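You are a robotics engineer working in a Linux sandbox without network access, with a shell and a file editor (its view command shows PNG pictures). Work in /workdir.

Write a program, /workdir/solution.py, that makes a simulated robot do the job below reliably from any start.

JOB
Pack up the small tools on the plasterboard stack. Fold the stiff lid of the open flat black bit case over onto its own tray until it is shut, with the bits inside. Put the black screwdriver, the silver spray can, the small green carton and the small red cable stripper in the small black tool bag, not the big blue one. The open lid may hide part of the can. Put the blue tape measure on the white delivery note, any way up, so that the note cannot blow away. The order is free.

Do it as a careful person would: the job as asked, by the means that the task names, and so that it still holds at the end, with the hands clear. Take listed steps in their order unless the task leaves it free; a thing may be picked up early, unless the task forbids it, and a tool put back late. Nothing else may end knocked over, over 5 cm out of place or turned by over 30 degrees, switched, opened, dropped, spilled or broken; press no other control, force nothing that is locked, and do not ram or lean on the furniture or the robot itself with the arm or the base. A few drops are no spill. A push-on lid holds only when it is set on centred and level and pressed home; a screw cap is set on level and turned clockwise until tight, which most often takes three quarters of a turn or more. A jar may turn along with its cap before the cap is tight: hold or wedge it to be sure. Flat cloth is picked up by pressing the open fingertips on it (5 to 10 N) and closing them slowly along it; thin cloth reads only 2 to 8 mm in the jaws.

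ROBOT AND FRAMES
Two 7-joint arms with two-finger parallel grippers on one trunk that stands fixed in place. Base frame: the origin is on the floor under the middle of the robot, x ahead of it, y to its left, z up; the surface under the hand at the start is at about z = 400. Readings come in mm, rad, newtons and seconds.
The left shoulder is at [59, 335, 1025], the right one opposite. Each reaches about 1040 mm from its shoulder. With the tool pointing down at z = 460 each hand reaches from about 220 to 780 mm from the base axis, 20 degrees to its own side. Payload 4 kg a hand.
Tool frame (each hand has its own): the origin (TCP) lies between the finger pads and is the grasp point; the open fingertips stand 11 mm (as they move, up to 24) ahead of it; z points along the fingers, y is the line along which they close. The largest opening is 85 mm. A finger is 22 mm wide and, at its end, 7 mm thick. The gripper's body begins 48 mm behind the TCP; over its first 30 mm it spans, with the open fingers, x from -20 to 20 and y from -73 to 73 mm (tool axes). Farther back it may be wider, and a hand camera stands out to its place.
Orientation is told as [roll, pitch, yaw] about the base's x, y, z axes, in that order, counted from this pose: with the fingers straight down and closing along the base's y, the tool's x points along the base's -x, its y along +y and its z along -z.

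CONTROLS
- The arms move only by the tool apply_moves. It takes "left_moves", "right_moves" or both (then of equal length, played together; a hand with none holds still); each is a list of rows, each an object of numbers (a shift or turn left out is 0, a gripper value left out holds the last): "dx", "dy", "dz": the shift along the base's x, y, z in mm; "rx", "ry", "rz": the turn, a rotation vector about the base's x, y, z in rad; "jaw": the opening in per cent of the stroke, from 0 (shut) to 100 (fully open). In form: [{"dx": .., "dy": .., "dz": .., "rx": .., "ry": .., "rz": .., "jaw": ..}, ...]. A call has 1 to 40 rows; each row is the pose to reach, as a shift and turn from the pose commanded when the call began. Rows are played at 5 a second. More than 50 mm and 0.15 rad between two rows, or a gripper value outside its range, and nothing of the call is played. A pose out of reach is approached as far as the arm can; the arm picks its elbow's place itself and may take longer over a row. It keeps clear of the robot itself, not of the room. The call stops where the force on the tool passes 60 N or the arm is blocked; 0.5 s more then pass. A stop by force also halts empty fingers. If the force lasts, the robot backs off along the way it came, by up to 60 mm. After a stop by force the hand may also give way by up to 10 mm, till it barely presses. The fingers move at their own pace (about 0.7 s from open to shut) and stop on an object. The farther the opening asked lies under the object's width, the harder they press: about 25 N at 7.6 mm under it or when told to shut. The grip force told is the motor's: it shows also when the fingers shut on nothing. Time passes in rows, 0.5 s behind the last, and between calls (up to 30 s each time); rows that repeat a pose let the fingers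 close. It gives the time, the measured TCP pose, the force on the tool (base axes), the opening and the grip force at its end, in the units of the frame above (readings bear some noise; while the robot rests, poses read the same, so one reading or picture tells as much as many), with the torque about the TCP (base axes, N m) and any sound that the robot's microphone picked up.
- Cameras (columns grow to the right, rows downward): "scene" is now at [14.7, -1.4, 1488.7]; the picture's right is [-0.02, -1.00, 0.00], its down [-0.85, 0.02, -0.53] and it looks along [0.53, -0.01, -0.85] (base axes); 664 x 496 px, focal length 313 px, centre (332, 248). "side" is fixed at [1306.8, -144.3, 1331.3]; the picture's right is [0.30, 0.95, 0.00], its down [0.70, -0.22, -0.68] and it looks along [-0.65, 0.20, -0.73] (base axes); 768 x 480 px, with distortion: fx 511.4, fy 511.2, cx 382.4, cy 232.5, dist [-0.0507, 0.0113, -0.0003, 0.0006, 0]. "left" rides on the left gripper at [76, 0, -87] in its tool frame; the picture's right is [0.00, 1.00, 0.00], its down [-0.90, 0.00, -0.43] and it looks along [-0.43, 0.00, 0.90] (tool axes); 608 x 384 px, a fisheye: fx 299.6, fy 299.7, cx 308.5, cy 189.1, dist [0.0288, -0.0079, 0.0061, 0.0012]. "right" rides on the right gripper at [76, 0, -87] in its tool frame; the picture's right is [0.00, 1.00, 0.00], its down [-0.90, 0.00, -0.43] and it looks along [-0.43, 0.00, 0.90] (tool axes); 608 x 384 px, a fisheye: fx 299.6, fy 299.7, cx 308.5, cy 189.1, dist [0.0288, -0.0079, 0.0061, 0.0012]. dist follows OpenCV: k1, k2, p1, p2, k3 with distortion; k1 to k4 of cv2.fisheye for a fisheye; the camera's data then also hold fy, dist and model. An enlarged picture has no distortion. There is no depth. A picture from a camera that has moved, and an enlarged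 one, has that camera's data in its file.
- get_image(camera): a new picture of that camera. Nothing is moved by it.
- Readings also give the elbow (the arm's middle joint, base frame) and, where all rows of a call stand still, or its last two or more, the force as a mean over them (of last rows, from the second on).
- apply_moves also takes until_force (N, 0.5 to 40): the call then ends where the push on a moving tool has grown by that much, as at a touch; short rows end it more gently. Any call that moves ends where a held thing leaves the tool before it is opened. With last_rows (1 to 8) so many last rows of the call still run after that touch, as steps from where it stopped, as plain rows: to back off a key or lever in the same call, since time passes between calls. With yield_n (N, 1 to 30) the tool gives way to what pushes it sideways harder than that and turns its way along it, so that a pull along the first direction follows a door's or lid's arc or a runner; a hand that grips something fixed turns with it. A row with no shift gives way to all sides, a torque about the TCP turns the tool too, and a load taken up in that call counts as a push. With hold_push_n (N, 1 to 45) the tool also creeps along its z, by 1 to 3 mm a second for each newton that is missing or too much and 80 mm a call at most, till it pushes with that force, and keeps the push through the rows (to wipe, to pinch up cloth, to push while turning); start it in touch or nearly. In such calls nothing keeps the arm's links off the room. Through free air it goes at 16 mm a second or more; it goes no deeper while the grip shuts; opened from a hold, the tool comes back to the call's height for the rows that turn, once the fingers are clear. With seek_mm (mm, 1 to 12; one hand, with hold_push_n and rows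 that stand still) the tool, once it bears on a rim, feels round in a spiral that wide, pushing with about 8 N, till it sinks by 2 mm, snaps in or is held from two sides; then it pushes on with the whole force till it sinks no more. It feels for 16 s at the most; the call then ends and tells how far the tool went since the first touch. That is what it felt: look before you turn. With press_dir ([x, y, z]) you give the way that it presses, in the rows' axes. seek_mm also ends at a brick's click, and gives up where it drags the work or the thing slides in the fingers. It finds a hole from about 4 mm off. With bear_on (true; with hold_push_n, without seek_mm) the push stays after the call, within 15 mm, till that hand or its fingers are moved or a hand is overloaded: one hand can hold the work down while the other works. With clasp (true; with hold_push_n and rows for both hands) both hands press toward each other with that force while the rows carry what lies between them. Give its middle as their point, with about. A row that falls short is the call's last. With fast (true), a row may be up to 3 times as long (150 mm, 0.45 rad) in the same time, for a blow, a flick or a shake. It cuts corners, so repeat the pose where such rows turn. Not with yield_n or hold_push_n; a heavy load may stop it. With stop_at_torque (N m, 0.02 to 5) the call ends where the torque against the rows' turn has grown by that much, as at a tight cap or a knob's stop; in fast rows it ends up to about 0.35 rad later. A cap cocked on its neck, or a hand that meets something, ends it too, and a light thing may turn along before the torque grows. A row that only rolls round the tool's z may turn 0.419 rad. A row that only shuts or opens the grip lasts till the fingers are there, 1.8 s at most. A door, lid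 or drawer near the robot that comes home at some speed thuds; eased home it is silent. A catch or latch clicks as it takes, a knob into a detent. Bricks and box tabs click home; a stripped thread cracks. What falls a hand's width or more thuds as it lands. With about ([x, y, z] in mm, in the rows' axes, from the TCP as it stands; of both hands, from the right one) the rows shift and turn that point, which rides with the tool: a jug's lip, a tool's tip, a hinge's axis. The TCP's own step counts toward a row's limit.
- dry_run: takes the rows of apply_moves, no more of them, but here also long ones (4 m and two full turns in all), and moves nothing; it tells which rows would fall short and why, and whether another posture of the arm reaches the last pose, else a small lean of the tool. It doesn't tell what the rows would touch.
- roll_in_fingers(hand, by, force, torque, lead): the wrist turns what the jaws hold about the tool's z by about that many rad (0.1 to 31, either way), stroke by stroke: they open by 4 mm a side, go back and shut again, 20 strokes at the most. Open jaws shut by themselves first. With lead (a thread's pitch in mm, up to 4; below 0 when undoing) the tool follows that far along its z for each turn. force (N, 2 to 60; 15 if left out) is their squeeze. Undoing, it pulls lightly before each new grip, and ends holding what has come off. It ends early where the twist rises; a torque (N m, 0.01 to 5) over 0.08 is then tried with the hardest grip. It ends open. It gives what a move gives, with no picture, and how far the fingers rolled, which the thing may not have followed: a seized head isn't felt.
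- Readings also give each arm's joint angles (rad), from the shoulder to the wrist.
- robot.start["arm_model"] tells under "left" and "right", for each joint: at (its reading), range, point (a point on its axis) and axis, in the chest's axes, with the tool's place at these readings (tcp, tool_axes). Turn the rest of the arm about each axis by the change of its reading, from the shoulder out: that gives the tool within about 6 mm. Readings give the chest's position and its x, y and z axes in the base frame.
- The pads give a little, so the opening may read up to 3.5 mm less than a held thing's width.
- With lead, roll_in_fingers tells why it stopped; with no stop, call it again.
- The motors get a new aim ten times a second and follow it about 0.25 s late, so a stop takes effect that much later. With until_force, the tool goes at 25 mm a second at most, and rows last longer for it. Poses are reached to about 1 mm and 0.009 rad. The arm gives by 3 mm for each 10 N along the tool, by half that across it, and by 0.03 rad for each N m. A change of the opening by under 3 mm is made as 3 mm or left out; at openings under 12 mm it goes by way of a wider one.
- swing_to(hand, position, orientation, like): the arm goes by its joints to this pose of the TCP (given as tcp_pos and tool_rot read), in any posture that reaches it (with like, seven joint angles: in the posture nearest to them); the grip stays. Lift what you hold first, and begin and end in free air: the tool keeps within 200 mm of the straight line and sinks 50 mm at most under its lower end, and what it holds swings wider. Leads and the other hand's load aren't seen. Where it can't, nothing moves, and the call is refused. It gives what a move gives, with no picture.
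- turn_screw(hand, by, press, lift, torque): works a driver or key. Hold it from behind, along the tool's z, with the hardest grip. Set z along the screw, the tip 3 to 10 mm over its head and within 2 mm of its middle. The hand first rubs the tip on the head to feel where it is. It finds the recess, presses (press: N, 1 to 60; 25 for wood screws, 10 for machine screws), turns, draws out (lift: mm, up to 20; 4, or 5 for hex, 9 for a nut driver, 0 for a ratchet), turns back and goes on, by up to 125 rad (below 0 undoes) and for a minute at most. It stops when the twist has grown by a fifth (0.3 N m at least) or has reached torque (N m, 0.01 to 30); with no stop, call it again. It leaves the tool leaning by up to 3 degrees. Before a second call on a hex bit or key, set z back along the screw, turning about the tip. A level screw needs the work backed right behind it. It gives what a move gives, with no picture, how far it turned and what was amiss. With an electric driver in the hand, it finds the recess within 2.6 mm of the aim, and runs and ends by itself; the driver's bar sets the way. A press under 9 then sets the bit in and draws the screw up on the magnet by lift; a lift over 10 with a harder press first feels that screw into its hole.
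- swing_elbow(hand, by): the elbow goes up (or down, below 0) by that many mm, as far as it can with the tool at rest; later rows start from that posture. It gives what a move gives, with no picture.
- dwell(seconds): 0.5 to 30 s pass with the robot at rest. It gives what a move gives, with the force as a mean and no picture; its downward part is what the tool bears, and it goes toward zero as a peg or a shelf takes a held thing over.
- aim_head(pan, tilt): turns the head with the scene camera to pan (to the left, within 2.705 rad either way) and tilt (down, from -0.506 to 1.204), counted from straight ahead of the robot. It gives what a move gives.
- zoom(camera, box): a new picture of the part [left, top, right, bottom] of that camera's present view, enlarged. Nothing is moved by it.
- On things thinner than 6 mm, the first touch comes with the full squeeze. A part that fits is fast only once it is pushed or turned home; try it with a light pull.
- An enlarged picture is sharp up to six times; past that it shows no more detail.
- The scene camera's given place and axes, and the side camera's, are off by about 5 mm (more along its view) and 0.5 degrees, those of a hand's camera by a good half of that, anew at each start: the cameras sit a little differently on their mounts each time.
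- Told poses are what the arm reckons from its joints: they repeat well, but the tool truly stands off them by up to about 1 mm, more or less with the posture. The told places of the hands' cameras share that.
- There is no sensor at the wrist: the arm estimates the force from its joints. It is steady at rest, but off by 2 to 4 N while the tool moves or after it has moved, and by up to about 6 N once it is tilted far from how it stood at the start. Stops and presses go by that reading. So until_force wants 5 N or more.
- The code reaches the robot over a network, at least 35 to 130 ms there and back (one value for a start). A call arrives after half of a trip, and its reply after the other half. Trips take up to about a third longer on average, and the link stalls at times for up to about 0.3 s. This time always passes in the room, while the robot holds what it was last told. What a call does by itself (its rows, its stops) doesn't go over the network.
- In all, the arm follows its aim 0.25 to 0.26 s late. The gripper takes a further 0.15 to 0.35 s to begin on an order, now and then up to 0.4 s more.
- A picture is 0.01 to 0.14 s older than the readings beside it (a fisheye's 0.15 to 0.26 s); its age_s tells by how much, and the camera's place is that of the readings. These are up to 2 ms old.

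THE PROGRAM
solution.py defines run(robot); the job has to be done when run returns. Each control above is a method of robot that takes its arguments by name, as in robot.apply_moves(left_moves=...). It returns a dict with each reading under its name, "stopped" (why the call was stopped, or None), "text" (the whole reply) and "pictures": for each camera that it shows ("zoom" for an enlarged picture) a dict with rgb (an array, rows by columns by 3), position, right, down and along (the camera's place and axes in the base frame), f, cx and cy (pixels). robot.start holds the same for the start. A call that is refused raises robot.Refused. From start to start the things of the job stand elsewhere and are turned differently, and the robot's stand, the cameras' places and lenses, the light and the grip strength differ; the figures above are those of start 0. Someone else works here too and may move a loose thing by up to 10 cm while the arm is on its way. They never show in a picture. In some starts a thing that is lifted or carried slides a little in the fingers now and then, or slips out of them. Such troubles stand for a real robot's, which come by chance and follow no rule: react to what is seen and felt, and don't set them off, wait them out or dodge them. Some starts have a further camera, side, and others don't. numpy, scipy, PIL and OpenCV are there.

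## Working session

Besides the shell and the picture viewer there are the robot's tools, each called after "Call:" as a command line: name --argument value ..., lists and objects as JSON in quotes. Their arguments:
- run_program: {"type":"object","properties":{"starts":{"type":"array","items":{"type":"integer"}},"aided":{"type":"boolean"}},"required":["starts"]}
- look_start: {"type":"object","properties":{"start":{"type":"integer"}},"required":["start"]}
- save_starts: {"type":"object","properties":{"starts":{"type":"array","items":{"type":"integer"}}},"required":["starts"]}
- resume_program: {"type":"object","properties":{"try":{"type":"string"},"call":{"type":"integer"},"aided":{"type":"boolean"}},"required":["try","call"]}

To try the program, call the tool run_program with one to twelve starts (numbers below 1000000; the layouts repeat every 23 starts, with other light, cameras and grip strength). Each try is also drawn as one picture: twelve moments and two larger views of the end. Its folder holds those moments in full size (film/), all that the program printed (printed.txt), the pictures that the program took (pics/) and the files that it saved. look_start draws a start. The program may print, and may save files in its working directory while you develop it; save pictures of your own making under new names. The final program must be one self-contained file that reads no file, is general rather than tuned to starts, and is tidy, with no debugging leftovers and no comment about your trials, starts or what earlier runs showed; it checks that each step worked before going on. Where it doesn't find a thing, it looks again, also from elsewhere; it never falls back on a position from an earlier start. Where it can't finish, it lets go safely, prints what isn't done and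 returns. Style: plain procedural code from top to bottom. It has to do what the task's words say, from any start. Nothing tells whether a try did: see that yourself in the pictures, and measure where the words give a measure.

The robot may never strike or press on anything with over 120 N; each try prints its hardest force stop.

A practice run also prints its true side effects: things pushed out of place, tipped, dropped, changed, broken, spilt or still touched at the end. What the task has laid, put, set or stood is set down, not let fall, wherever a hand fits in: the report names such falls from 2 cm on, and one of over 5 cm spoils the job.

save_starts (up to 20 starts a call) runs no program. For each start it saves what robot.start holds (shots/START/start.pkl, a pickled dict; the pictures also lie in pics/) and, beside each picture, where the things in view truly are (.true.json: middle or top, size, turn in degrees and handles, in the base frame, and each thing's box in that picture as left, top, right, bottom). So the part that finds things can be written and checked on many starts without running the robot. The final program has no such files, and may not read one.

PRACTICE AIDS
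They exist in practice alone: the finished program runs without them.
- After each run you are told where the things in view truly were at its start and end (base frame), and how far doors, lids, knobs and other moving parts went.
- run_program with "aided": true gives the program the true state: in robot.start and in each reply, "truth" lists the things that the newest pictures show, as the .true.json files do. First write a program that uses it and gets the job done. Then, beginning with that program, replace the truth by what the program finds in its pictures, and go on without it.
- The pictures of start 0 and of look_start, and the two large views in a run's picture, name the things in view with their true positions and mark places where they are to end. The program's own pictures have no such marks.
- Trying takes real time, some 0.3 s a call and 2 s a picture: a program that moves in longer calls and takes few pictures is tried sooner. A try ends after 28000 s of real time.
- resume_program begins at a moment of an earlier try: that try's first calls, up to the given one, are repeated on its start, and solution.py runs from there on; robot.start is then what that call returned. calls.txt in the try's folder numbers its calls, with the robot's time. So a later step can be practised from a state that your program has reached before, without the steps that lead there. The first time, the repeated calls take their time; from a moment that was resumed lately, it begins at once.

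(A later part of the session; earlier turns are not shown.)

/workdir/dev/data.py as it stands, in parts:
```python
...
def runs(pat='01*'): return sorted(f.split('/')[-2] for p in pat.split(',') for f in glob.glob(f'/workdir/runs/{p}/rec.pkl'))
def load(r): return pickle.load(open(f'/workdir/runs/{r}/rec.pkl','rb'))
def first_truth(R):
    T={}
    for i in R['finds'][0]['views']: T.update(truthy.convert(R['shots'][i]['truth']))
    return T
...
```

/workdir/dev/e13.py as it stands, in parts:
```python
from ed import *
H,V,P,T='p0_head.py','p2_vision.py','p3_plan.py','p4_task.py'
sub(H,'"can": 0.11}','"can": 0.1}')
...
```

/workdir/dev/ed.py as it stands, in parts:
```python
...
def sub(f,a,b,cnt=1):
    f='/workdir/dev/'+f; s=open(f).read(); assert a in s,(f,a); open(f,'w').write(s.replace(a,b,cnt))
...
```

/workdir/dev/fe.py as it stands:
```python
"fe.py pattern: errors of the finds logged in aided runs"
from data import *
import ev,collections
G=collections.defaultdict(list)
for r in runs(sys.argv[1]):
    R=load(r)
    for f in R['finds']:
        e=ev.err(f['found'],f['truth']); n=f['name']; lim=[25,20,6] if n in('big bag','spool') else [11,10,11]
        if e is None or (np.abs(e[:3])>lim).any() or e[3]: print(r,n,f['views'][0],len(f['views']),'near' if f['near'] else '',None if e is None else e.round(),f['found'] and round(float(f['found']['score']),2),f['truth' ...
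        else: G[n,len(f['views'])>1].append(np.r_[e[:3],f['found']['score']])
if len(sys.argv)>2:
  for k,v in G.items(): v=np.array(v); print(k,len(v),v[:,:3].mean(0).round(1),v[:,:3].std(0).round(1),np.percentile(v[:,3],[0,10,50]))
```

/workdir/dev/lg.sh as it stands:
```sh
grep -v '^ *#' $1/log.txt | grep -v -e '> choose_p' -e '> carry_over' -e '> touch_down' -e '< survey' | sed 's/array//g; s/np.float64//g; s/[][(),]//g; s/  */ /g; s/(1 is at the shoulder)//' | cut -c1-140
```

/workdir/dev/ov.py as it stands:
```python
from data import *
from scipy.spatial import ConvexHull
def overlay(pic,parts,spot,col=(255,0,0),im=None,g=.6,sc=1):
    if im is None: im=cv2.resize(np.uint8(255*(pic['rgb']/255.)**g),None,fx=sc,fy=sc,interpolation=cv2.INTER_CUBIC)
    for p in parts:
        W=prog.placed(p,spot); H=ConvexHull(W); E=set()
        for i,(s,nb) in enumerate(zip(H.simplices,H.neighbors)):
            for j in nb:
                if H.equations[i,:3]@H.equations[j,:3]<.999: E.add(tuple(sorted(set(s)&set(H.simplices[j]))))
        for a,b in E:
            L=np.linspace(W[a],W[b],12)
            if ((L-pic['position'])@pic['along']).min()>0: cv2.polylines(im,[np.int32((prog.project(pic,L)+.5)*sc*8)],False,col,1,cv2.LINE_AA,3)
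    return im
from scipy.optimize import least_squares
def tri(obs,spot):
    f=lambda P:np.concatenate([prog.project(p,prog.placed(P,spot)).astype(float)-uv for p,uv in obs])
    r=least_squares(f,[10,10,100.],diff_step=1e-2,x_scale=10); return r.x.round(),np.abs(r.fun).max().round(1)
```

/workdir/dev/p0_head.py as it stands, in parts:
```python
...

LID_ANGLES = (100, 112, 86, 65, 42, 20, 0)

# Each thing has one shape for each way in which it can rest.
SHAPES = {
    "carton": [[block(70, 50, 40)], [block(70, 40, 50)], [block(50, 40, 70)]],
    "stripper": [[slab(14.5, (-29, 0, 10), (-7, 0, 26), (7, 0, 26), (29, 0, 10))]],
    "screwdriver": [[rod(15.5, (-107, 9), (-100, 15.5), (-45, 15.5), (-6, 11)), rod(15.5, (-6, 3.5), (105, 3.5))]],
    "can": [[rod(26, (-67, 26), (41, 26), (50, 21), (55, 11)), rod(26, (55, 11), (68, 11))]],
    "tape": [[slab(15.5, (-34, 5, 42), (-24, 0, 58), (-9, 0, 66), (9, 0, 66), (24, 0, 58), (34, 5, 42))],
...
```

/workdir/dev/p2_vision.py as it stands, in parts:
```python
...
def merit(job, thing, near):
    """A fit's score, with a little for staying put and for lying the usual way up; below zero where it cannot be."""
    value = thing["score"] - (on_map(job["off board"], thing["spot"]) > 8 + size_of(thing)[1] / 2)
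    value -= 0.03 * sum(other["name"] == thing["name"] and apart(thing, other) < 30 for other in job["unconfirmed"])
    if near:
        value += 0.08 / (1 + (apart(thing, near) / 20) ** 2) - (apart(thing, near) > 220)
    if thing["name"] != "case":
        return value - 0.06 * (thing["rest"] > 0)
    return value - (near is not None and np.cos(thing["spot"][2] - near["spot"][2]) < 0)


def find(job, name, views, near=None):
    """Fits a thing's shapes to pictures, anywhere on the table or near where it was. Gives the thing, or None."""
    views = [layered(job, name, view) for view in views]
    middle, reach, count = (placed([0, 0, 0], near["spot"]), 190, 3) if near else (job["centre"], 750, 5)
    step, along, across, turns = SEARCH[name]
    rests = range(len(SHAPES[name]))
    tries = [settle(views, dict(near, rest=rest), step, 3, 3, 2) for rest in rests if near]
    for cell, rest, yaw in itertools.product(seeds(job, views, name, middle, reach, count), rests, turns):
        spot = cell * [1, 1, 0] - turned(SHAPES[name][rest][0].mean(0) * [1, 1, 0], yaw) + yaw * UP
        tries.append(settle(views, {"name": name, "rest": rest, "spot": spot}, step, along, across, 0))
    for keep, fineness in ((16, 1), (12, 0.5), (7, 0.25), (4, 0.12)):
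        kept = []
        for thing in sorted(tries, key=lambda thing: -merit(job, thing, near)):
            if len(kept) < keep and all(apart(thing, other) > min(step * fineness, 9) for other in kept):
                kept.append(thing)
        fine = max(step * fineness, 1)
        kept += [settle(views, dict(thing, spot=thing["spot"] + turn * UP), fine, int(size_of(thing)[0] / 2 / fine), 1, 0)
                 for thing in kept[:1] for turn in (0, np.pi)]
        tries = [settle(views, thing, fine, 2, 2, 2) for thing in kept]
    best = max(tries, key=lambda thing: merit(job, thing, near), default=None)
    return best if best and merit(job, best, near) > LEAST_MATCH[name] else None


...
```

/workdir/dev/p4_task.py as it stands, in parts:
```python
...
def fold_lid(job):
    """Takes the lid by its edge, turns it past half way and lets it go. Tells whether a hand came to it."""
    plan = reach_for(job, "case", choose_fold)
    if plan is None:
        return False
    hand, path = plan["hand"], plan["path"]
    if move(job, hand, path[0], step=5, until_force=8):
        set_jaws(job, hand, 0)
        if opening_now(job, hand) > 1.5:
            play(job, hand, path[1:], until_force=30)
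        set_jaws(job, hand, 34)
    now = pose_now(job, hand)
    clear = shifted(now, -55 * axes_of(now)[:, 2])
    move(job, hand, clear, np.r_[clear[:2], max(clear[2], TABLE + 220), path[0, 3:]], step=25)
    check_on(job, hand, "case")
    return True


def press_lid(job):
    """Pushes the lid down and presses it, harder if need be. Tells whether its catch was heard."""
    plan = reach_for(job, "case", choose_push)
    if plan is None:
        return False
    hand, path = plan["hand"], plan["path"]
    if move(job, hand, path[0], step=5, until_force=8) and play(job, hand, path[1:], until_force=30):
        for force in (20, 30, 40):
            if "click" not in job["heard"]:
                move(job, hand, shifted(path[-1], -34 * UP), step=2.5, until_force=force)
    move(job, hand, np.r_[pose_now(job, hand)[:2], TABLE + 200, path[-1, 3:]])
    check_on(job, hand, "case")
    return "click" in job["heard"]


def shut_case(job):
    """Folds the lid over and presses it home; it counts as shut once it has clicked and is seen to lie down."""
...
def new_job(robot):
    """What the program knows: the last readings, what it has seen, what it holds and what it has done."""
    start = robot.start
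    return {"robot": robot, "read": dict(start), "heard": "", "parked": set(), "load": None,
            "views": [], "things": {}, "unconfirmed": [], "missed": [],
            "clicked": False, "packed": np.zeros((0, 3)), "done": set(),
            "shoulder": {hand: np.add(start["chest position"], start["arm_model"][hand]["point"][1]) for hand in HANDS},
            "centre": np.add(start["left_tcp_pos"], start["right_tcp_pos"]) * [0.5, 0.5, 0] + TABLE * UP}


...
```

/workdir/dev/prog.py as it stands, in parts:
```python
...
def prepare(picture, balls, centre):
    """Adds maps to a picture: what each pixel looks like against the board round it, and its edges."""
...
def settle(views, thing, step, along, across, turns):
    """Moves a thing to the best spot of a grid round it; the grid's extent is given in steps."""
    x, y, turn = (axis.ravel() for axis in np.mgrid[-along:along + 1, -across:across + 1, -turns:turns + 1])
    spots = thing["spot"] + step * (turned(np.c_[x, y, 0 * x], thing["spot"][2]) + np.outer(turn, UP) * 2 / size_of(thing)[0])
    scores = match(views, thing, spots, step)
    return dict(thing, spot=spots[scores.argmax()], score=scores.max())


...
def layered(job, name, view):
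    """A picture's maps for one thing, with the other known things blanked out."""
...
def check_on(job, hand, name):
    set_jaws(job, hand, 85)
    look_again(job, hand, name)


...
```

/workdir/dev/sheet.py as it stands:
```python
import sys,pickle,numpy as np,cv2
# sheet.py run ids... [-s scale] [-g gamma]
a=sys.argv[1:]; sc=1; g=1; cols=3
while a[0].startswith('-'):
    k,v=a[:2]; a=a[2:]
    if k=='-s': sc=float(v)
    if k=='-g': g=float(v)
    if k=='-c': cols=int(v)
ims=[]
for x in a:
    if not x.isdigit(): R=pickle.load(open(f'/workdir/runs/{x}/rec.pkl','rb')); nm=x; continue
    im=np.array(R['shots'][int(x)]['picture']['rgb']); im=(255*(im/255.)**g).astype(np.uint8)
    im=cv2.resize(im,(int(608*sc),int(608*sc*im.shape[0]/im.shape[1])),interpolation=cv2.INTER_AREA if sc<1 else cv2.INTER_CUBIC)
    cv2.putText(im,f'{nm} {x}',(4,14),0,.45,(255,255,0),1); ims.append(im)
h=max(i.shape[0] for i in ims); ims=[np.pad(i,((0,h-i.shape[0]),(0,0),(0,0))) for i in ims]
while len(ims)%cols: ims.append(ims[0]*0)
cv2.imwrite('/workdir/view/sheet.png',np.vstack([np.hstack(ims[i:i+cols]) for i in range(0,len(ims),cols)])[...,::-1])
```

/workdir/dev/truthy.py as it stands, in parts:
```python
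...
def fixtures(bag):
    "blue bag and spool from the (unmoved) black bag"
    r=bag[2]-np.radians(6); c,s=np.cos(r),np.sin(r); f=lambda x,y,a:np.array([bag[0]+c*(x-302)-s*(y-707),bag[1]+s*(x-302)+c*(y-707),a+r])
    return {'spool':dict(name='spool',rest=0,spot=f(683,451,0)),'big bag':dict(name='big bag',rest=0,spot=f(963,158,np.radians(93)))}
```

View /workdir/runs/019_start44/film.png

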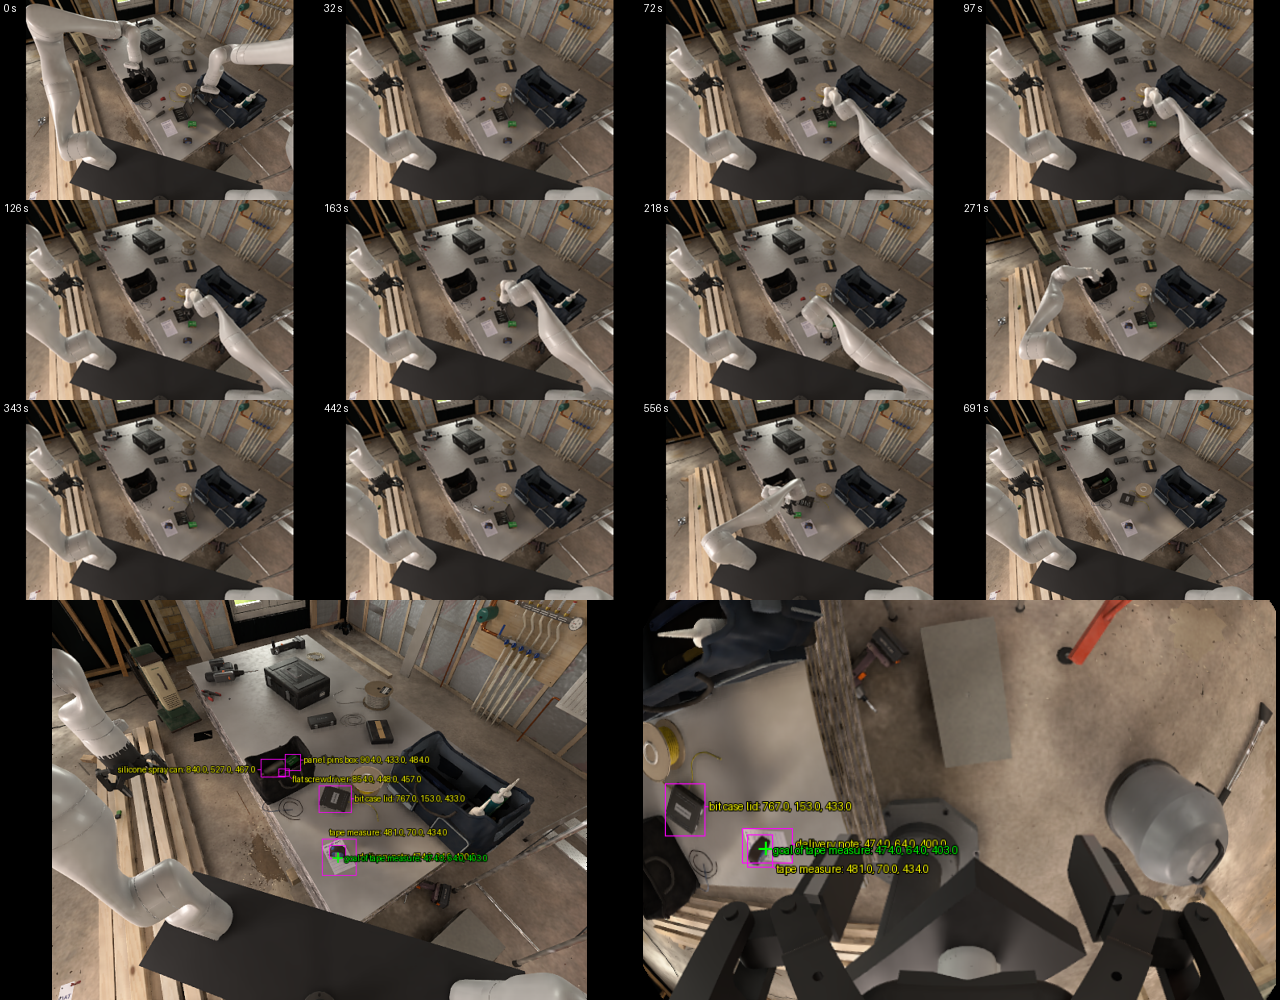

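```bash
cd /workdir; awk '/> shut_case/{n++} n>=2' runs/019_start44/log.txt | sed -n '1,/< shut_case/p' | sed 's/array//g; s/np.float64//g; s/J \[[^]]*\]//; s/[][(),]//g; s/  */ /g' | cut -c1-150 | grep -v '> choose' | head -48; grep 'find case' runs/019_start44/log.txt | tail -n +19 | head -3 | sed 's/array//g; s/np.float64//g; s/[][(),]//g; s/  */ /g'; cat dev/k5.py dev/ev.py dev/data.py
```

```text
 > shut_case
 > fold_lid
 < choose_path None cpu 0.0
 < fold_lid False cpu 0.0
 > press_lid
 < choose_path 'left' 1.4 605.87 163.19 486.63 -0.05 0.26 0. 774.13 155.48 459.67 -0.05 0.26 0. cpu 0.1
 #312 662s apply left n=21 607.0 163.0 605.0 w 85.3 0.1 F -0.2 1.3 0.2 
 find case 55 741.68 159.61 -0.03 1 0.36 true 751.95 155.72 -0.04 1 0.7s
 < choose_path 'left' 0.7 604.68 163.73 486.63 -0.03 0.26 0. 773.05 158.66 459.67 -0.03 0.26 0. cpu 0.1
 #315 665s apply left n=1 607.0 163.0 605.0 w 0.0 20.7 F -0.2 0.9 0.1 
 #316 667s apply left n=4 604.0 164.0 517.0 w 0.0 20.3 F 0.7 1.0 0.0 
 find case 56 741.72 160.9 -0.04 1 0.3 true 751.95 155.72 -0.04 1 0.8s
 #318 670s apply left n=7 604.0 164.0 487.0 w 0.0 19.8 F 0.7 0.2 1.1 
 #319 679s apply left n=31 776.0 159.0 464.0 w 0.0 17.7 F -1.3 1.1 5.7 
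 #320 682s apply left n=17 784.0 158.0 462.0 w 0.0 20.0 F -1.6 -0.2 3.1 heard: click stopped in row 10 left hand: the force on the tool changed by as 
 #321 683s apply left n=5 784.0 159.0 599.0 w 0.0 20.2 F 0.8 1.3 -0.6 
 #322 685s apply left n=1 784.0 159.0 599.0 w 84.7 0.1 F 0.7 1.3 -0.7 
 find case 57 767.91 155.06 -0.03 5 0.55 true 767.93 154.15 -0.05 6 0.8s
 < press_lid True cpu 2.9
 < shut_case True cpu 2.9
 find case 23 608.94 -40.03 5.22 6 0.33 true 603.71 -24.96 2.07 0 0.6s
 find case 32 33 34 35 36 37 610.4 -25.25 5.21 6 0.41 true 603.71 -24.96 2.07 0 3.6s
 find case 49 50 51 52 53 54 None true 751.95 155.72 -0.04 1 2.6s
"k5.py run ids: pictures with the fit that the run made"
from data import *
from ov import *
R=load(sys.argv[1]); A=[]
for i in map(int,sys.argv[2:]):
    s=R['shots'][i]; v=dict(s['picture'],seen=prog.unhidden(s['picture'],s['balls'])); im=None
    for f in R['finds']:
        if i in f['views'] and f['found']: im=overlay(v,prog.shape_of(f['found']),f['found']['spot'],im=im)
    A.append(overlay(v,[],0) if im is None else im)
save([A[i:i+2] for i in range(0,len(A),2)])
"ev.py survey|near names [run pattern]"
from data import *
import time,multiprocessing as mp,os
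cv2.setNumThreads(1)
exec(os.environ.get('X',''),vars(prog))
SYM=dict(carton=np.pi,stripper=np.pi,tape=np.pi,note=np.pi,bag=np.pi,spool=1e-9); SYM['big bag']=np.pi
def err(t,T):
    if t is None or T is None: return None
    d=prog.turned(np.r_[t['spot'][:2]-T['spot'][:2],0],-T['spot'][2]); p=SYM.get(t['name'],2*np.pi)
    return np.r_[d[:2],np.degrees((t['spot'][2]-T['spot'][2]+p/2)%p-p/2),t['rest']-T['rest']]
def hide(v,t): return dict(v,seen=v['seen']*(1-cv2.dilate(prog.silhouette(v,[t]),np.ones((25,25)))))
def one(a):
    r,mode,names=a; R=load(r); V={}; out=[]
    def view(i):
        if i not in V: s=R['shots'][i]; V[i]=prog.prepare(s['picture'],np.vstack([s['balls'],np.linspace([0, 0, 0, 170], [0, 0, 1000, 130], 10)]),s['centre'])
        return V[i]
    hand=lambda ids:[i for i in ids if R['shots'][i]['picture'].get('model')=='fisheye']
    job=dict(centre=R['shots'][0]['centre'],things={},unconfirmed=[])
    T=first_truth(R); T.update(truthy.fixtures(T['bag']['spot']))
    job['views']=[view(i) for i in hand(R['finds'][0]['views'])]; prog.map_board(job)
    if mode=='absent0':
        for n in list(prog.SEARCH)[3:]:
            if n in T and (n in names or names==['all']):
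                job['things']={k:v for k,v in T.items() if k!=n}
                t=prog.find(job,n,[hide(v,T[n]) for v in job['views']]); out.append((r,0,n,t,err(t,T.get(n)),0))
    elif mode=='survey':
        for n in prog.SEARCH:
            if n in names or names==['all']:
                t0=time.process_time(); t=prog.find(job,n,[view(i) for i in hand(R['finds'][0]['views'])]); out.append((r,0,n,t,err(t,T.get(n)),time.process_time()-t0))
            if n in T: job['things'][n]=T[n]
    else:
        cnt={}
        for f in R['finds'][10:]:
            n=f['name']
            if (n in names or names==['all']) and n!='bag' and f['truth'] and (f['near'] is None)==(mode=='again'):
                cnt[n]=cnt.get(n,0)+1
                if cnt[n]>5: continue
                job['things']={k:(T[k] if k in('big bag',) else v) for k,v in f['things'].items()}; near=f['near']
                if mode=='moved':
                    g=np.random.default_rng(f['views'][0]); near=dict(near,spot=near['spot']+np.r_[g.uniform(40,100)*prog.unit(g.uniform(0,7))[:2],g.normal(0,.15)])
                VV=[view(i) for i in hand(f['views'])]
                if mode=='absent': VV=[hide(v,f['truth']) for v in VV]
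                t0=time.process_time(); t=prog.find(job,n,VV,near); out.append((r,f['views'][0],n,t,err(t,f['truth']),time.process_time()-t0))
            if len(V)>12: V.clear()
    return out
if __name__=='__main__':
    mode=sys.argv[1]; names=sys.argv[2].split(','); rs=runs(*sys.argv[3:])
    with mp.Pool(2) as p: O=sum(p.map(one,[(r,mode,names) for r in rs],1),[])
    pickle.dump(O,open('/tmp/ev.pkl','wb'))
    for n in prog.SEARCH:
        o=[x for x in O if x[2]==n]
        if not o: continue
        lim=[25,15,6] if n=='big bag' else [9,7,8]
        good=[x for x in o if x[4] is not None and (np.abs(x[4][:3])<lim).all() and x[4][3]==0]; bad=[x for x in o if not any(x is g for g in good)]
        if good:
            E=np.array([x[4] for x in good]); S=np.array([x[3]['score'] for x in good])
            print(f"{n:11} {len(good)}/{len(o)} mean",E[:,:3].mean(0).round(1),'sd',E[:,:3].std(0).round(1),'score',np.percentile(S,[0,10,50]),f'cpu {np.mean([x[5] for x in o]):.1f}')
        if mode[:6]=='absent': print(n,'false scores',np.sort([x[3]['score'] for x in bad if x[3]])[::-1][:8],len(o)); continue
        for x in bad[:6]: print('    ',n,x[0],x[1],None if x[4] is None else x[4].round(),x[3] and round(float(x[3]['score']),2))
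import glob,pickle,sys,numpy as np,cv2
sys.path.insert(0,'/workdir/dev')
import prog,truthy
np.set_printoptions(suppress=True,precision=2,linewidth=200)
def runs(pat='01*'): return sorted(f.split('/')[-2] for p in pat.split(',') for f in glob.glob(f'/workdir/runs/{p}/rec.pkl'))
def load(r): return pickle.load(open(f'/workdir/runs/{r}/rec.pkl','rb'))
def first_truth(R):
    T={}
    for i in R['finds'][0]['views']: T.update(truthy.convert(R['shots'][i]['truth']))
    return T
def patch(pic,spot,z,half=(110,70),step=1.,img=None):
    u,v=np.meshgrid(np.arange(-half[0],half[0],step),np.arange(half[1],-half[1],-step))
    P=prog.placed(np.stack([u,v,0*u+z-400],-1),spot); uv=prog.project(pic,P)
    return cv2.remap(np.ascontiguousarray(pic['rgb'] if img is None else img),uv[...,0],uv[...,1],cv2.INTER_LINEAR)
def save(rows,name='a'):
    w=max(sum(i.shape[1] for i in r) for r in rows)
    rows=[np.hstack([np.pad(i,((0,max(j.shape[0] for j in r)-i.shape[0]),(0,0),(0,0))) for i in r]) for r in rows]
    cv2.imwrite(f'/workdir/view/{name}.png',np.vstack([np.pad(r,((0,0),(0,w-r.shape[1]),(0,0))) for r in rows])[...,::-1])
```

```bash
cd /workdir; python3 dev/sheet.py -s 0.8 -g 0.7 019_start44 0 1 2 3 4 5 6 7
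```

```text
(no output)
```

View /workdir/view/sheet.png

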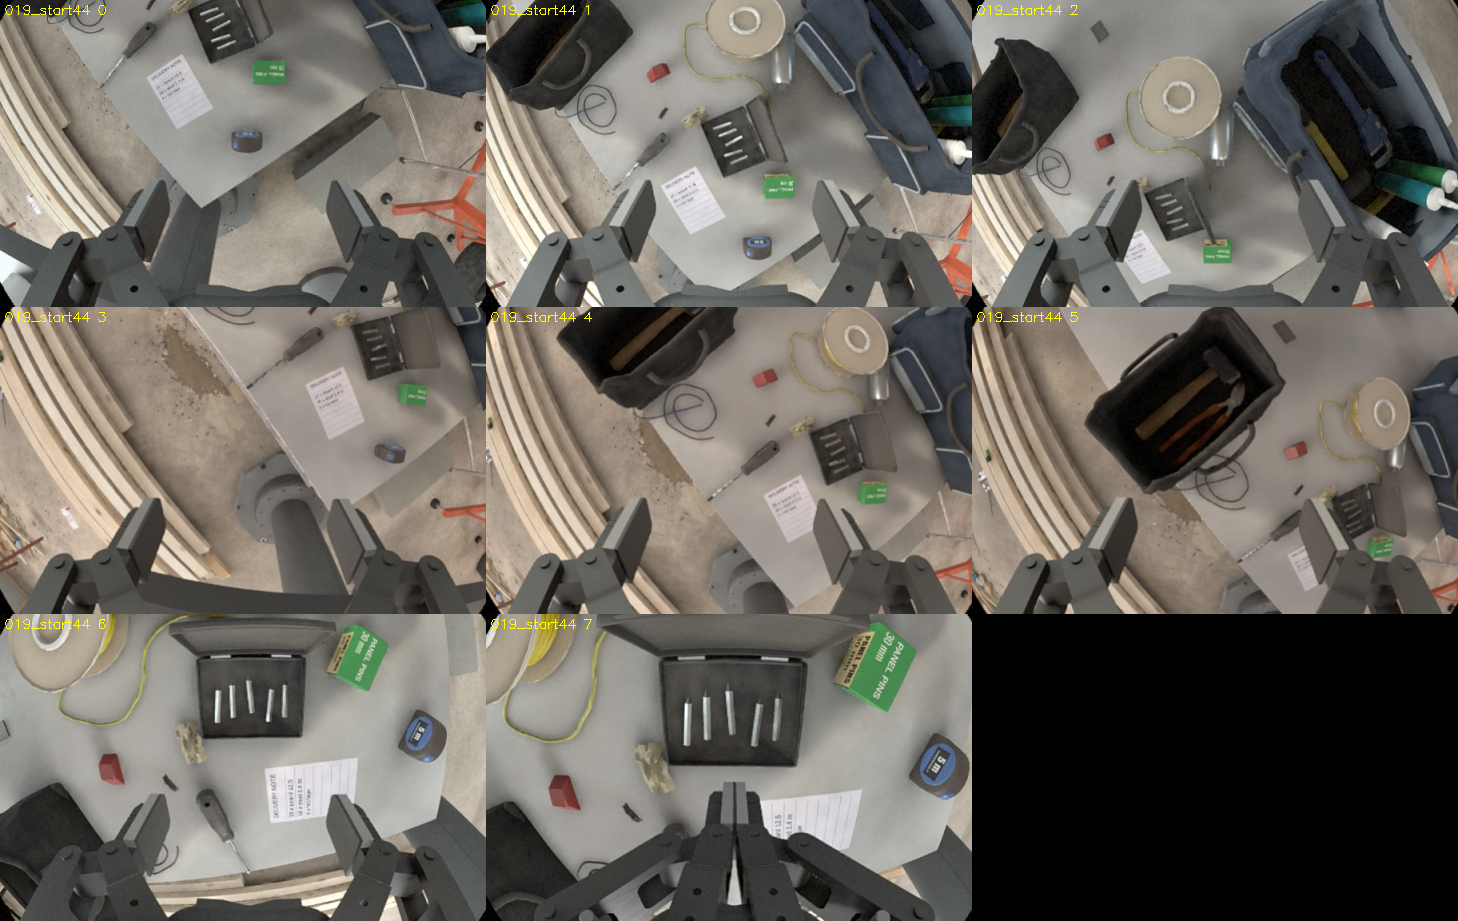

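```bash
cd /workdir/dev; cat > k8.py <<'E'
from data import *
import multiprocessing as mp,os
cv2.setNumThreads(1)
exec(os.environ.get('X',''),vars(prog))
def best(views,T,rest,flip):
    t=dict(name='case',rest=rest,spot=T['spot']+[0,0,np.pi*flip])
    for st in (4,2,1): t=prog.settle(views,t,st,2,2,2)
    return t['score']
def one(r):
    R=load(r); T=first_truth(R); T.update(truthy.fixtures(T['bag']['spot'])); out=[]
    def view(i): s=R['shots'][i]; return prog.prepare(s['picture'],s['balls'],s['centre'])
    ids=[i for i in R['finds'][0]['views'] if R['shots'][i]['picture'].get('model')=='fisheye']
    job=dict(things={k:T[k] for k in('bag','big bag','spool')})
    sets=[(ids,T['case'])]+[(f['views'],f['truth']) for f in R['finds'][10:] if f['name']=='case' and f['truth'] and len(f['views'])==1 and f['truth']['rest']==0][:2]
    for ids,t in sets:
        V=[prog.layered(job,'case',view(i)) for i in ids]
        out.append([best(V,t,0,0),max(best(V,t,k,1) for k in(0,1,2)),max(best(V,t,k,f) for k in(5,6) for f in (0,1))])
    return r,out
if __name__=='__main__':
    with mp.Pool(2) as p: O=p.map(one,runs('01[1-9]*,02*'),1)
    for k,nm in enumerate(('survey','hover','close')):
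        A=np.array([o[k] for r,o in O if len(o)>k]); rs=[r for r,o in O if len(o)>k]
        print(nm,len(A),'true',np.sort(A[:,0])[[0,1,2,len(A)//2]],'margin flip',np.sort(A[:,0]-A[:,1])[[0,1,2,len(A)//2]],'margin shut',np.sort(A[:,0]-A[:,2])[[0,1,2,len(A)//2]],rs[np.argmin(A[:,0]-A[:,1])])
E
time python3 k8.py
```

```text
survey 35 true [0.36 0.43 0.45 0.49] margin flip [0.14 0.19 0.2  0.26] margin shut [-0.01  0.05  0.07  0.11] 019_start44
hover 33 true [0.37 0.39 0.44 0.51] margin flip [0.09 0.16 0.18 0.26] margin shut [-0.12  0.02  0.05  0.12] 019_start44
close 25 true [0.33 0.34 0.37 0.41] margin flip [0.09 0.1  0.15 0.21] margin shut [-0.06 -0.04 -0.01  0.05] 019_start44
real	0m22.335s
user	0m38.352s
sys	0m2.941s
```

```bash
cd /workdir/dev; python3 - <<'E'
s=open('k8.py').read()
s=s.replace("    return r,out\n","""    rest=[]
    for f in R['finds'][10:]:
        t=f['truth']
        if f['name']=='case' and t and t['rest']>2:
            j=dict(things={k:v for k,v in f['things'].items() if k!='case'})
            V=[prog.layered(j,'case',view(i)) for i in f['views'] if R['shots'][i]['picture'].get('model')=='fisheye']
            rest.append([len(V)>1,t['rest'],max(best(V,t,k,0) for k in (3,4,5,6)),max(best(V,t,k,0) for k in(0,1,2))])
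    return r,(out,rest)
""").replace("    for k,nm in","    B=np.array(sum((o[1] for r,o in O),[])); O=[(r,o[0]) for r,o in O]\n    for sv in (0,1):\n        for k in (3,4,5,6):\n            b=B[(B[:,0]==sv)&(B[:,1]==k)]\n            if len(b): print('truth',k,'survey' if sv else 'single',len(b),'score',np.percentile(b[:,2],[0,50]),'margin over open',np.percentile(b[:,2]-b[:,3],[0,5,50]))\n    for k,nm in")
open('k8.py','w').write(s)
E
python3 k8.py
X='
_c=cue_maps
def cue_maps(off,w):
    m=_c(off,w); m["cues"]["case"]=ramp(-off.mean(-1),0.12,0.32)*(1-m["blue"]); return m
' python3 k8.py
```

```text
truth 4 single 72 score [0.32 0.51] margin over open [0.2  0.26 0.34]
truth 6 single 33 score [0.39 0.46] margin over open [0.08 0.1  0.17]
truth 6 survey 32 score [0.33 0.43] margin over open [0.09 0.09 0.16]
survey 35 true [0.36 0.43 0.45 0.49] margin flip [0.14 0.19 0.2  0.26] margin shut [-0.01  0.05  0.07  0.11] 019_start44
hover 33 true [0.37 0.39 0.44 0.51] margin flip [0.09 0.16 0.18 0.26] margin shut [-0.12  0.02  0.05  0.12] 019_start44
close 25 true [0.33 0.34 0.37 0.41] margin flip [0.09 0.1  0.15 0.21] margin shut [-0.06 -0.04 -0.01  0.05] 019_start44
truth 4 single 72 score [0.33 0.46] margin over open [0.19 0.25 0.3 ]
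truth 6 single 33 score [0.34 0.42] margin over open [0.08 0.09 0.16]
truth 6 survey 32 score [0.24 0.3 ] margin over open [0.01 0.04 0.08]
survey 35 true [0.35 0.38 0.4  0.44] margin flip [0.15 0.18 0.2  0.24] margin shut [0.04 0.04 0.06 0.09] 019_start44
hover 33 true [0.35 0.37 0.42 0.48] margin flip [0.09 0.17 0.18 0.22] margin shut [-0.09 -0.01  0.01  0.09] 019_start44
close 25 true [0.31 0.33 0.34 0.38] margin flip [0.09 0.13 0.13 0.19] margin shut [-0.08 -0.02  0.    0.05] 019_start44
```

```bash
cd /workdir/dev; cat > e14.py <<'E'
from ed import *
sub('p0_head.py','''LID_ANGLES = (100, 112, 86, 65, 42, 20, 0)
''','''# The bare tray looks much like the shut case, so touch and sound decide which of the lid's angles are looked for.
LID_ANGLES = (100, 112, 86, 65, 42, 20, 0)
LID_UP, LID_NOT_DOWN, LID_ANYWHERE = range(3), range(5), range(7)
''')
sub('p2_vision.py','''    rests = range(len(SHAPES[name]))
''','''    rests = job["lid"] if name == "case" else range(len(SHAPES[name]))
''')
sub('p2_vision.py','''    return value - (near is not None and np.cos(thing["spot"][2] - near["spot"][2]) < 0)
''','''    return value - (near is not None and thing["rest"] not in LID_UP and np.cos(thing["spot"][2] - near["spot"][2]) < 0)
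''')
sub('p4_task.py','''path[0, 3:]], step=25)
    check_on(job, hand, "case")
''','''path[0, 3:]], step=25)
    job["lid"] = LID_ANYWHERE
    check_on(job, hand, "case")
''')
sub('p4_task.py','''path[-1, 3:]])
    check_on(job, hand, "case")
    return "click" in job["heard"]
''','''path[-1, 3:]])
    clicked = "click" in job["heard"]
    job["lid"] = LID_ANYWHERE if clicked else LID_NOT_DOWN
    check_on(job, hand, "case")
    return clicked
''')
sub('p4_task.py','''"clicked": False, "packed"''','''"lid": LID_UP, "clicked": False, "packed"''')
E
python3 e14.py; python3 build.py; sed -i "s/things={},unconfirmed=\[\])/things={},unconfirmed=[],lid=prog.LID_UP if mode=='survey' else prog.LID_ANYWHERE)/" ev.py; time python3 ev.py survey all '014*,015*,019*'; python3 fe.py '019*'; bash summ.sh ../runs/019*; python3 k6.py '019*'
```

```text
bag         17/17 mean [ 4.9  1.6 -1.9] sd [1.9 3.  0.9] score [0.33 0.34 0.36] cpu 2.9
big bag     17/17 mean [-0.  -2.3 -1. ] sd [2.8 2.6 0.9] score [0.25 0.25 0.27] cpu 1.6
spool       15/17 mean [ 3.2  3.1 -0. ] sd [1.7 1.5 0. ] score [0.32 0.33 0.37] cpu 0.6
     spool 014_start23 0 [0. 8. 0. 0.] 0.42
     spool 019_start42 0 [4. 9. 0. 0.] 0.39
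case        17/17 mean [ 0.5 -2.2  0.2] sd [1.5 1.9 0.7] score [0.36 0.45 0.49] cpu 2.7
note        17/17 mean [ 3.2 -1.   0. ] sd [2.4 1.4 0.4] score [0.53 0.61 0.65] cpu 0.8
carton      17/17 mean [ 0.1 -1.   0.5] sd [2.8 2.  1.4] score [0.31 0.36 0.47] cpu 0.9
stripper    17/17 mean [0.8 0.3 0.4] sd [2.4 2.1 1.2] score [0.49 0.51 0.55] cpu 0.5
tape        17/17 mean [-0.6 -0.7 -0.8] sd [3.1 2.5 2.9] score [0.4  0.45 0.56] cpu 1.1
screwdriver 16/17 mean [ 0.9 -0.6 -0.4] sd [2.7 3.  0.7] score [0.24 0.29 0.34] cpu 1.7
     screwdriver 014_start23 0 [-1.  8.  1.  0.] 0.34
can         13/17 mean [-4.1 -1.8 -1. ] sd [1.9 2.7 3.4] score [0.14 0.15 0.18] cpu 2.1
     can 015_start38 0 [-15.  -5. 179.   0.] 0.14
     can 019_start35 0 [-8.  8. -5.  0.] 0.16
     can 019_start37 0 [-7. -2. -8.  0.] 0.18
     can 019_start45 0 [ -5. -11.   2.   0.] 0.14
019_start35 can 31 1 near [14.  2.  0.  0.] 0.16 [541.  43.  -4.]
019_start37 can 31 1 near [  0.   0. 180.   0.] 0.15 [ 274. -110.   -1.]
019_start37 can 32 1 near [   1.   -1. -179.    0.] 0.16 [ 274. -110.   -1.]
019_start37 can 33 1 near [  1.   1. 179.   0.] 0.23 [ 274. -110.   -1.]
019_start37 can 34 1 near [  1.  -0. 180.   0.] 0.17 [ 274. -110.   -1.]
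019_start44 case 0 6  [ -5.  -5. 180.   6.] 0.37 [638.  -8.   2.]
019_start44 can 0 6  [-13.  -5. 180.   0.] 0.17 [843. -88.  -3.]
019_start44 case 6 1 near [  -7.    1. -179.    6.] 0.5 [638.  -8.   2.]
019_start44 case 7 1 near [  -8.   -2. -179.    6.] 0.38 [638.  -8.   2.]
019_start44 case 8 1 near [ -10.   -0. -179.    6.] 0.37 [634. -13.   2.]
019_start44 case 9 1 near [  -6.   -0. -179.    6.] 0.54 [634. -13.   2.]
019_start44 case 10 1 near [  -8.   -3. -179.    6.] 0.39 [634. -13.   2.]
019_start44 case 11 1 near [ -16.    1. -179.    6.] 0.31 [624. -19.   2.]
019_start44 case 12 1 near [  -7.    0. -179.    6.] 0.5 [624. -19.   2.]
019_start44 case 13 1 near [ -8.   2. 180.   6.] 0.37 [624. -19.   2.]
019_start44 case 14 1 near [ -10.    0. -179.    6.] 0.4 [621. -23.   2.]
019_start44 case 15 1 near [-10.   0. 179.   6.] 0.47 [621. -23.   2.]
019_start44 case 16 1 near [  -8.    2. -179.    6.] 0.41 [621. -23.   2.]
019_start44 case 17 1 near [ -10.    1. -179.    6.] 0.39 [620. -24.   2.]
019_start44 case 18 1 near [  -6.   -1. -179.    6.] 0.44 [620. -24.   2.]
019_start44 case 19 1 near [  -8.    1. -179.    6.] 0.39 [620. -24.   2.]
019_start44 case 20 1 near [ -11.    1. -180.    6.] 0.36 [616. -26.   2.]
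019_start44 case 21 1 near [ -12.   -0. -180.    6.] 0.42 [616. -26.   2.]
019_start44 case 22 1 near [  -9.    1. -180.    6.] 0.37 [616. -26.   2.]
019_start44 case 23 1 near [ -16.    3. -180.    6.] 0.33 [604. -25.   2.]
019_start44 case 32 6 near [  -3.   -6. -180.    6.] 0.41 [604. -25.   2.]
019_start44 can 32 6 near [ -15.   -6. -179.    0.] 0.17 [843. -88.  -3.]
019_start44 can 38 1 near [ -8.  -1. 179.   0.] 0.14 [843. -88.  -3.]
019_start44 can 39 1 near [ -9.  -0. 177.   0.] 0.14 [843. -88.  -3.]
019_start44 case 49 6 near None None [752. 156.  -0.]
019_start44 case 57 1 near [-0.  1.  1. -1.] 0.55 [768. 154.  -0.]
019_start35 S case:True | tape: 1 | stri: 30 26 32 25 | scre: 33 35 28 28 S | can: -1 26 | cart: 41 39 S case:True | tape:
019_start37 S case:True | tape: -0 | stri: 40 29 28 29 | scre: 30 26 30 S | can: -0 41 46 | cart: 1 42 58 53 53 42 S case:True | tape:
019_start39 S case:True | tape: 0 | stri: 32 31 26 14 | scre: 31 30 S | can: 0 46 53 52 45 | cart: 61 57 53 S case:True | tape:
019_start40 S case:True | tape: 1 | stri: 27 | scre: 27 S | can: -0 30 | cart: 0 51 S case:True | tape:
019_start41 S case:True | tape: -0 | stri: TAKEFAIL 15 | scre: 24 29 31 24 S | can: 34 | cart: 47 47 44 60 47 S case:True | tape:
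019_start42 S case:True | tape: GIVEUP S 0 | stri: 29 29 26 | scre: 28 S | can: 17 30 | cart: 48 36 S case:True | tape:
019_start43 S case:True | tape: 1 | stri: 28 31 24 27 | scre: 36 27 28 S | can: 1 28 | cart: 1 41 39 S case:True | tape:
019_start44 S case:False | tape: 1 | stri: 41 38 41 | scre: 27 S | can: -0 58 55 | cart: -0 42 54 42 S case:True | tape:
019_start45 S case:True | tape: 0 | stri: 42 31 28 21 | scre: 32 31 36 30 S | can: 2 49 44 | cart: 60 63 61 62 S case:True | tape:
019_start35 scre td 28 end  6 u  -8 v -50 y 180 t 54 | can td 26 end 27 u -51 v  20 y 268 t 90 | stri td 25 end  2 u -18 v  -5 y 359 t 90 | cart td 39 end 26 u  59 v -10 y 349 t 40
019_start37 scre td 30 end 28 u  41 v  43 y 342 t 36 | can td 46 end  9 u -22 v -50 y 270 t 94 | stri td 29 end  2 u  10 v  -5 y 183 t 90 | cart td 42 end 18 u  99 v -65 y   0 t 97
019_start39 scre td 30 end 26 u  -7 v  24 y 165 t  9 | can td 45 end 21 u -62 v   7 y 311 t117 | stri td 14 end  7 u -27 v  -5 y 193 t 42 | cart td 53 end 32 u  44 v  60 y   0 t 17
019_start40 scre td 27 end 14 u  20 v   2 y   5 t101 | can td 30 end 16 u -38 v  63 y 272 t 87 | stri td 27 end  2 u  35 v -12 y  28 t 90 | cart td 51 end 37 u  60 v  23 y  19 t 14
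019_start41 scre td 24 end 12 u -13 v   3 y 165 t 25 | can td 34 end 25 u -54 v  -2 y 121 t 80 | stri td 15 end  2 u -67 v -52 y 189 t 90 | cart td 47 end 18 u  60 v -59 y 180 t 12
019_start42 scre td 28 end 10 u   6 v  68 y 358 t141 | can td 30 end 22 u -66 v   3 y 301 t103 | stri td 26 end  2 u -10 v  -8 y   2 t 90 | cart td 36 end 17 u  53 v -15 y 191 t 51
019_start43 scre td 28 end  6 u -22 v   0 y 169 t109 | can td 28 end 30 u -52 v  12 y 304 t 88 | stri td 27 end  6 u -51 v  -8 y   1 t 32 | cart td 39 end 34 u  43 v -10 y 196 t  9
019_start44 scre td 27 end 20 u  37 v  10 y  18 t 87 | can td 55 end 20 u -24 v  63 y 263 t 98 | stri td 41 end  0 u  23 v  67 y   1 t  0 | cart td 42 end 43 u  85 v  30 y  10 t 13
019_start45 scre td 30 end 26 u -10 v  20 y 166 t  9 | can td 44 end 15 u  -4 v  62 y 271 t 88 | stri td 21 end  6 u  11 v  -5 y 347 t 36 | cart td 62 end 61 u  44 v  32 y 202 t  8
real	2m21.645s
user	4m20.692s
sys	0m3.593s
```

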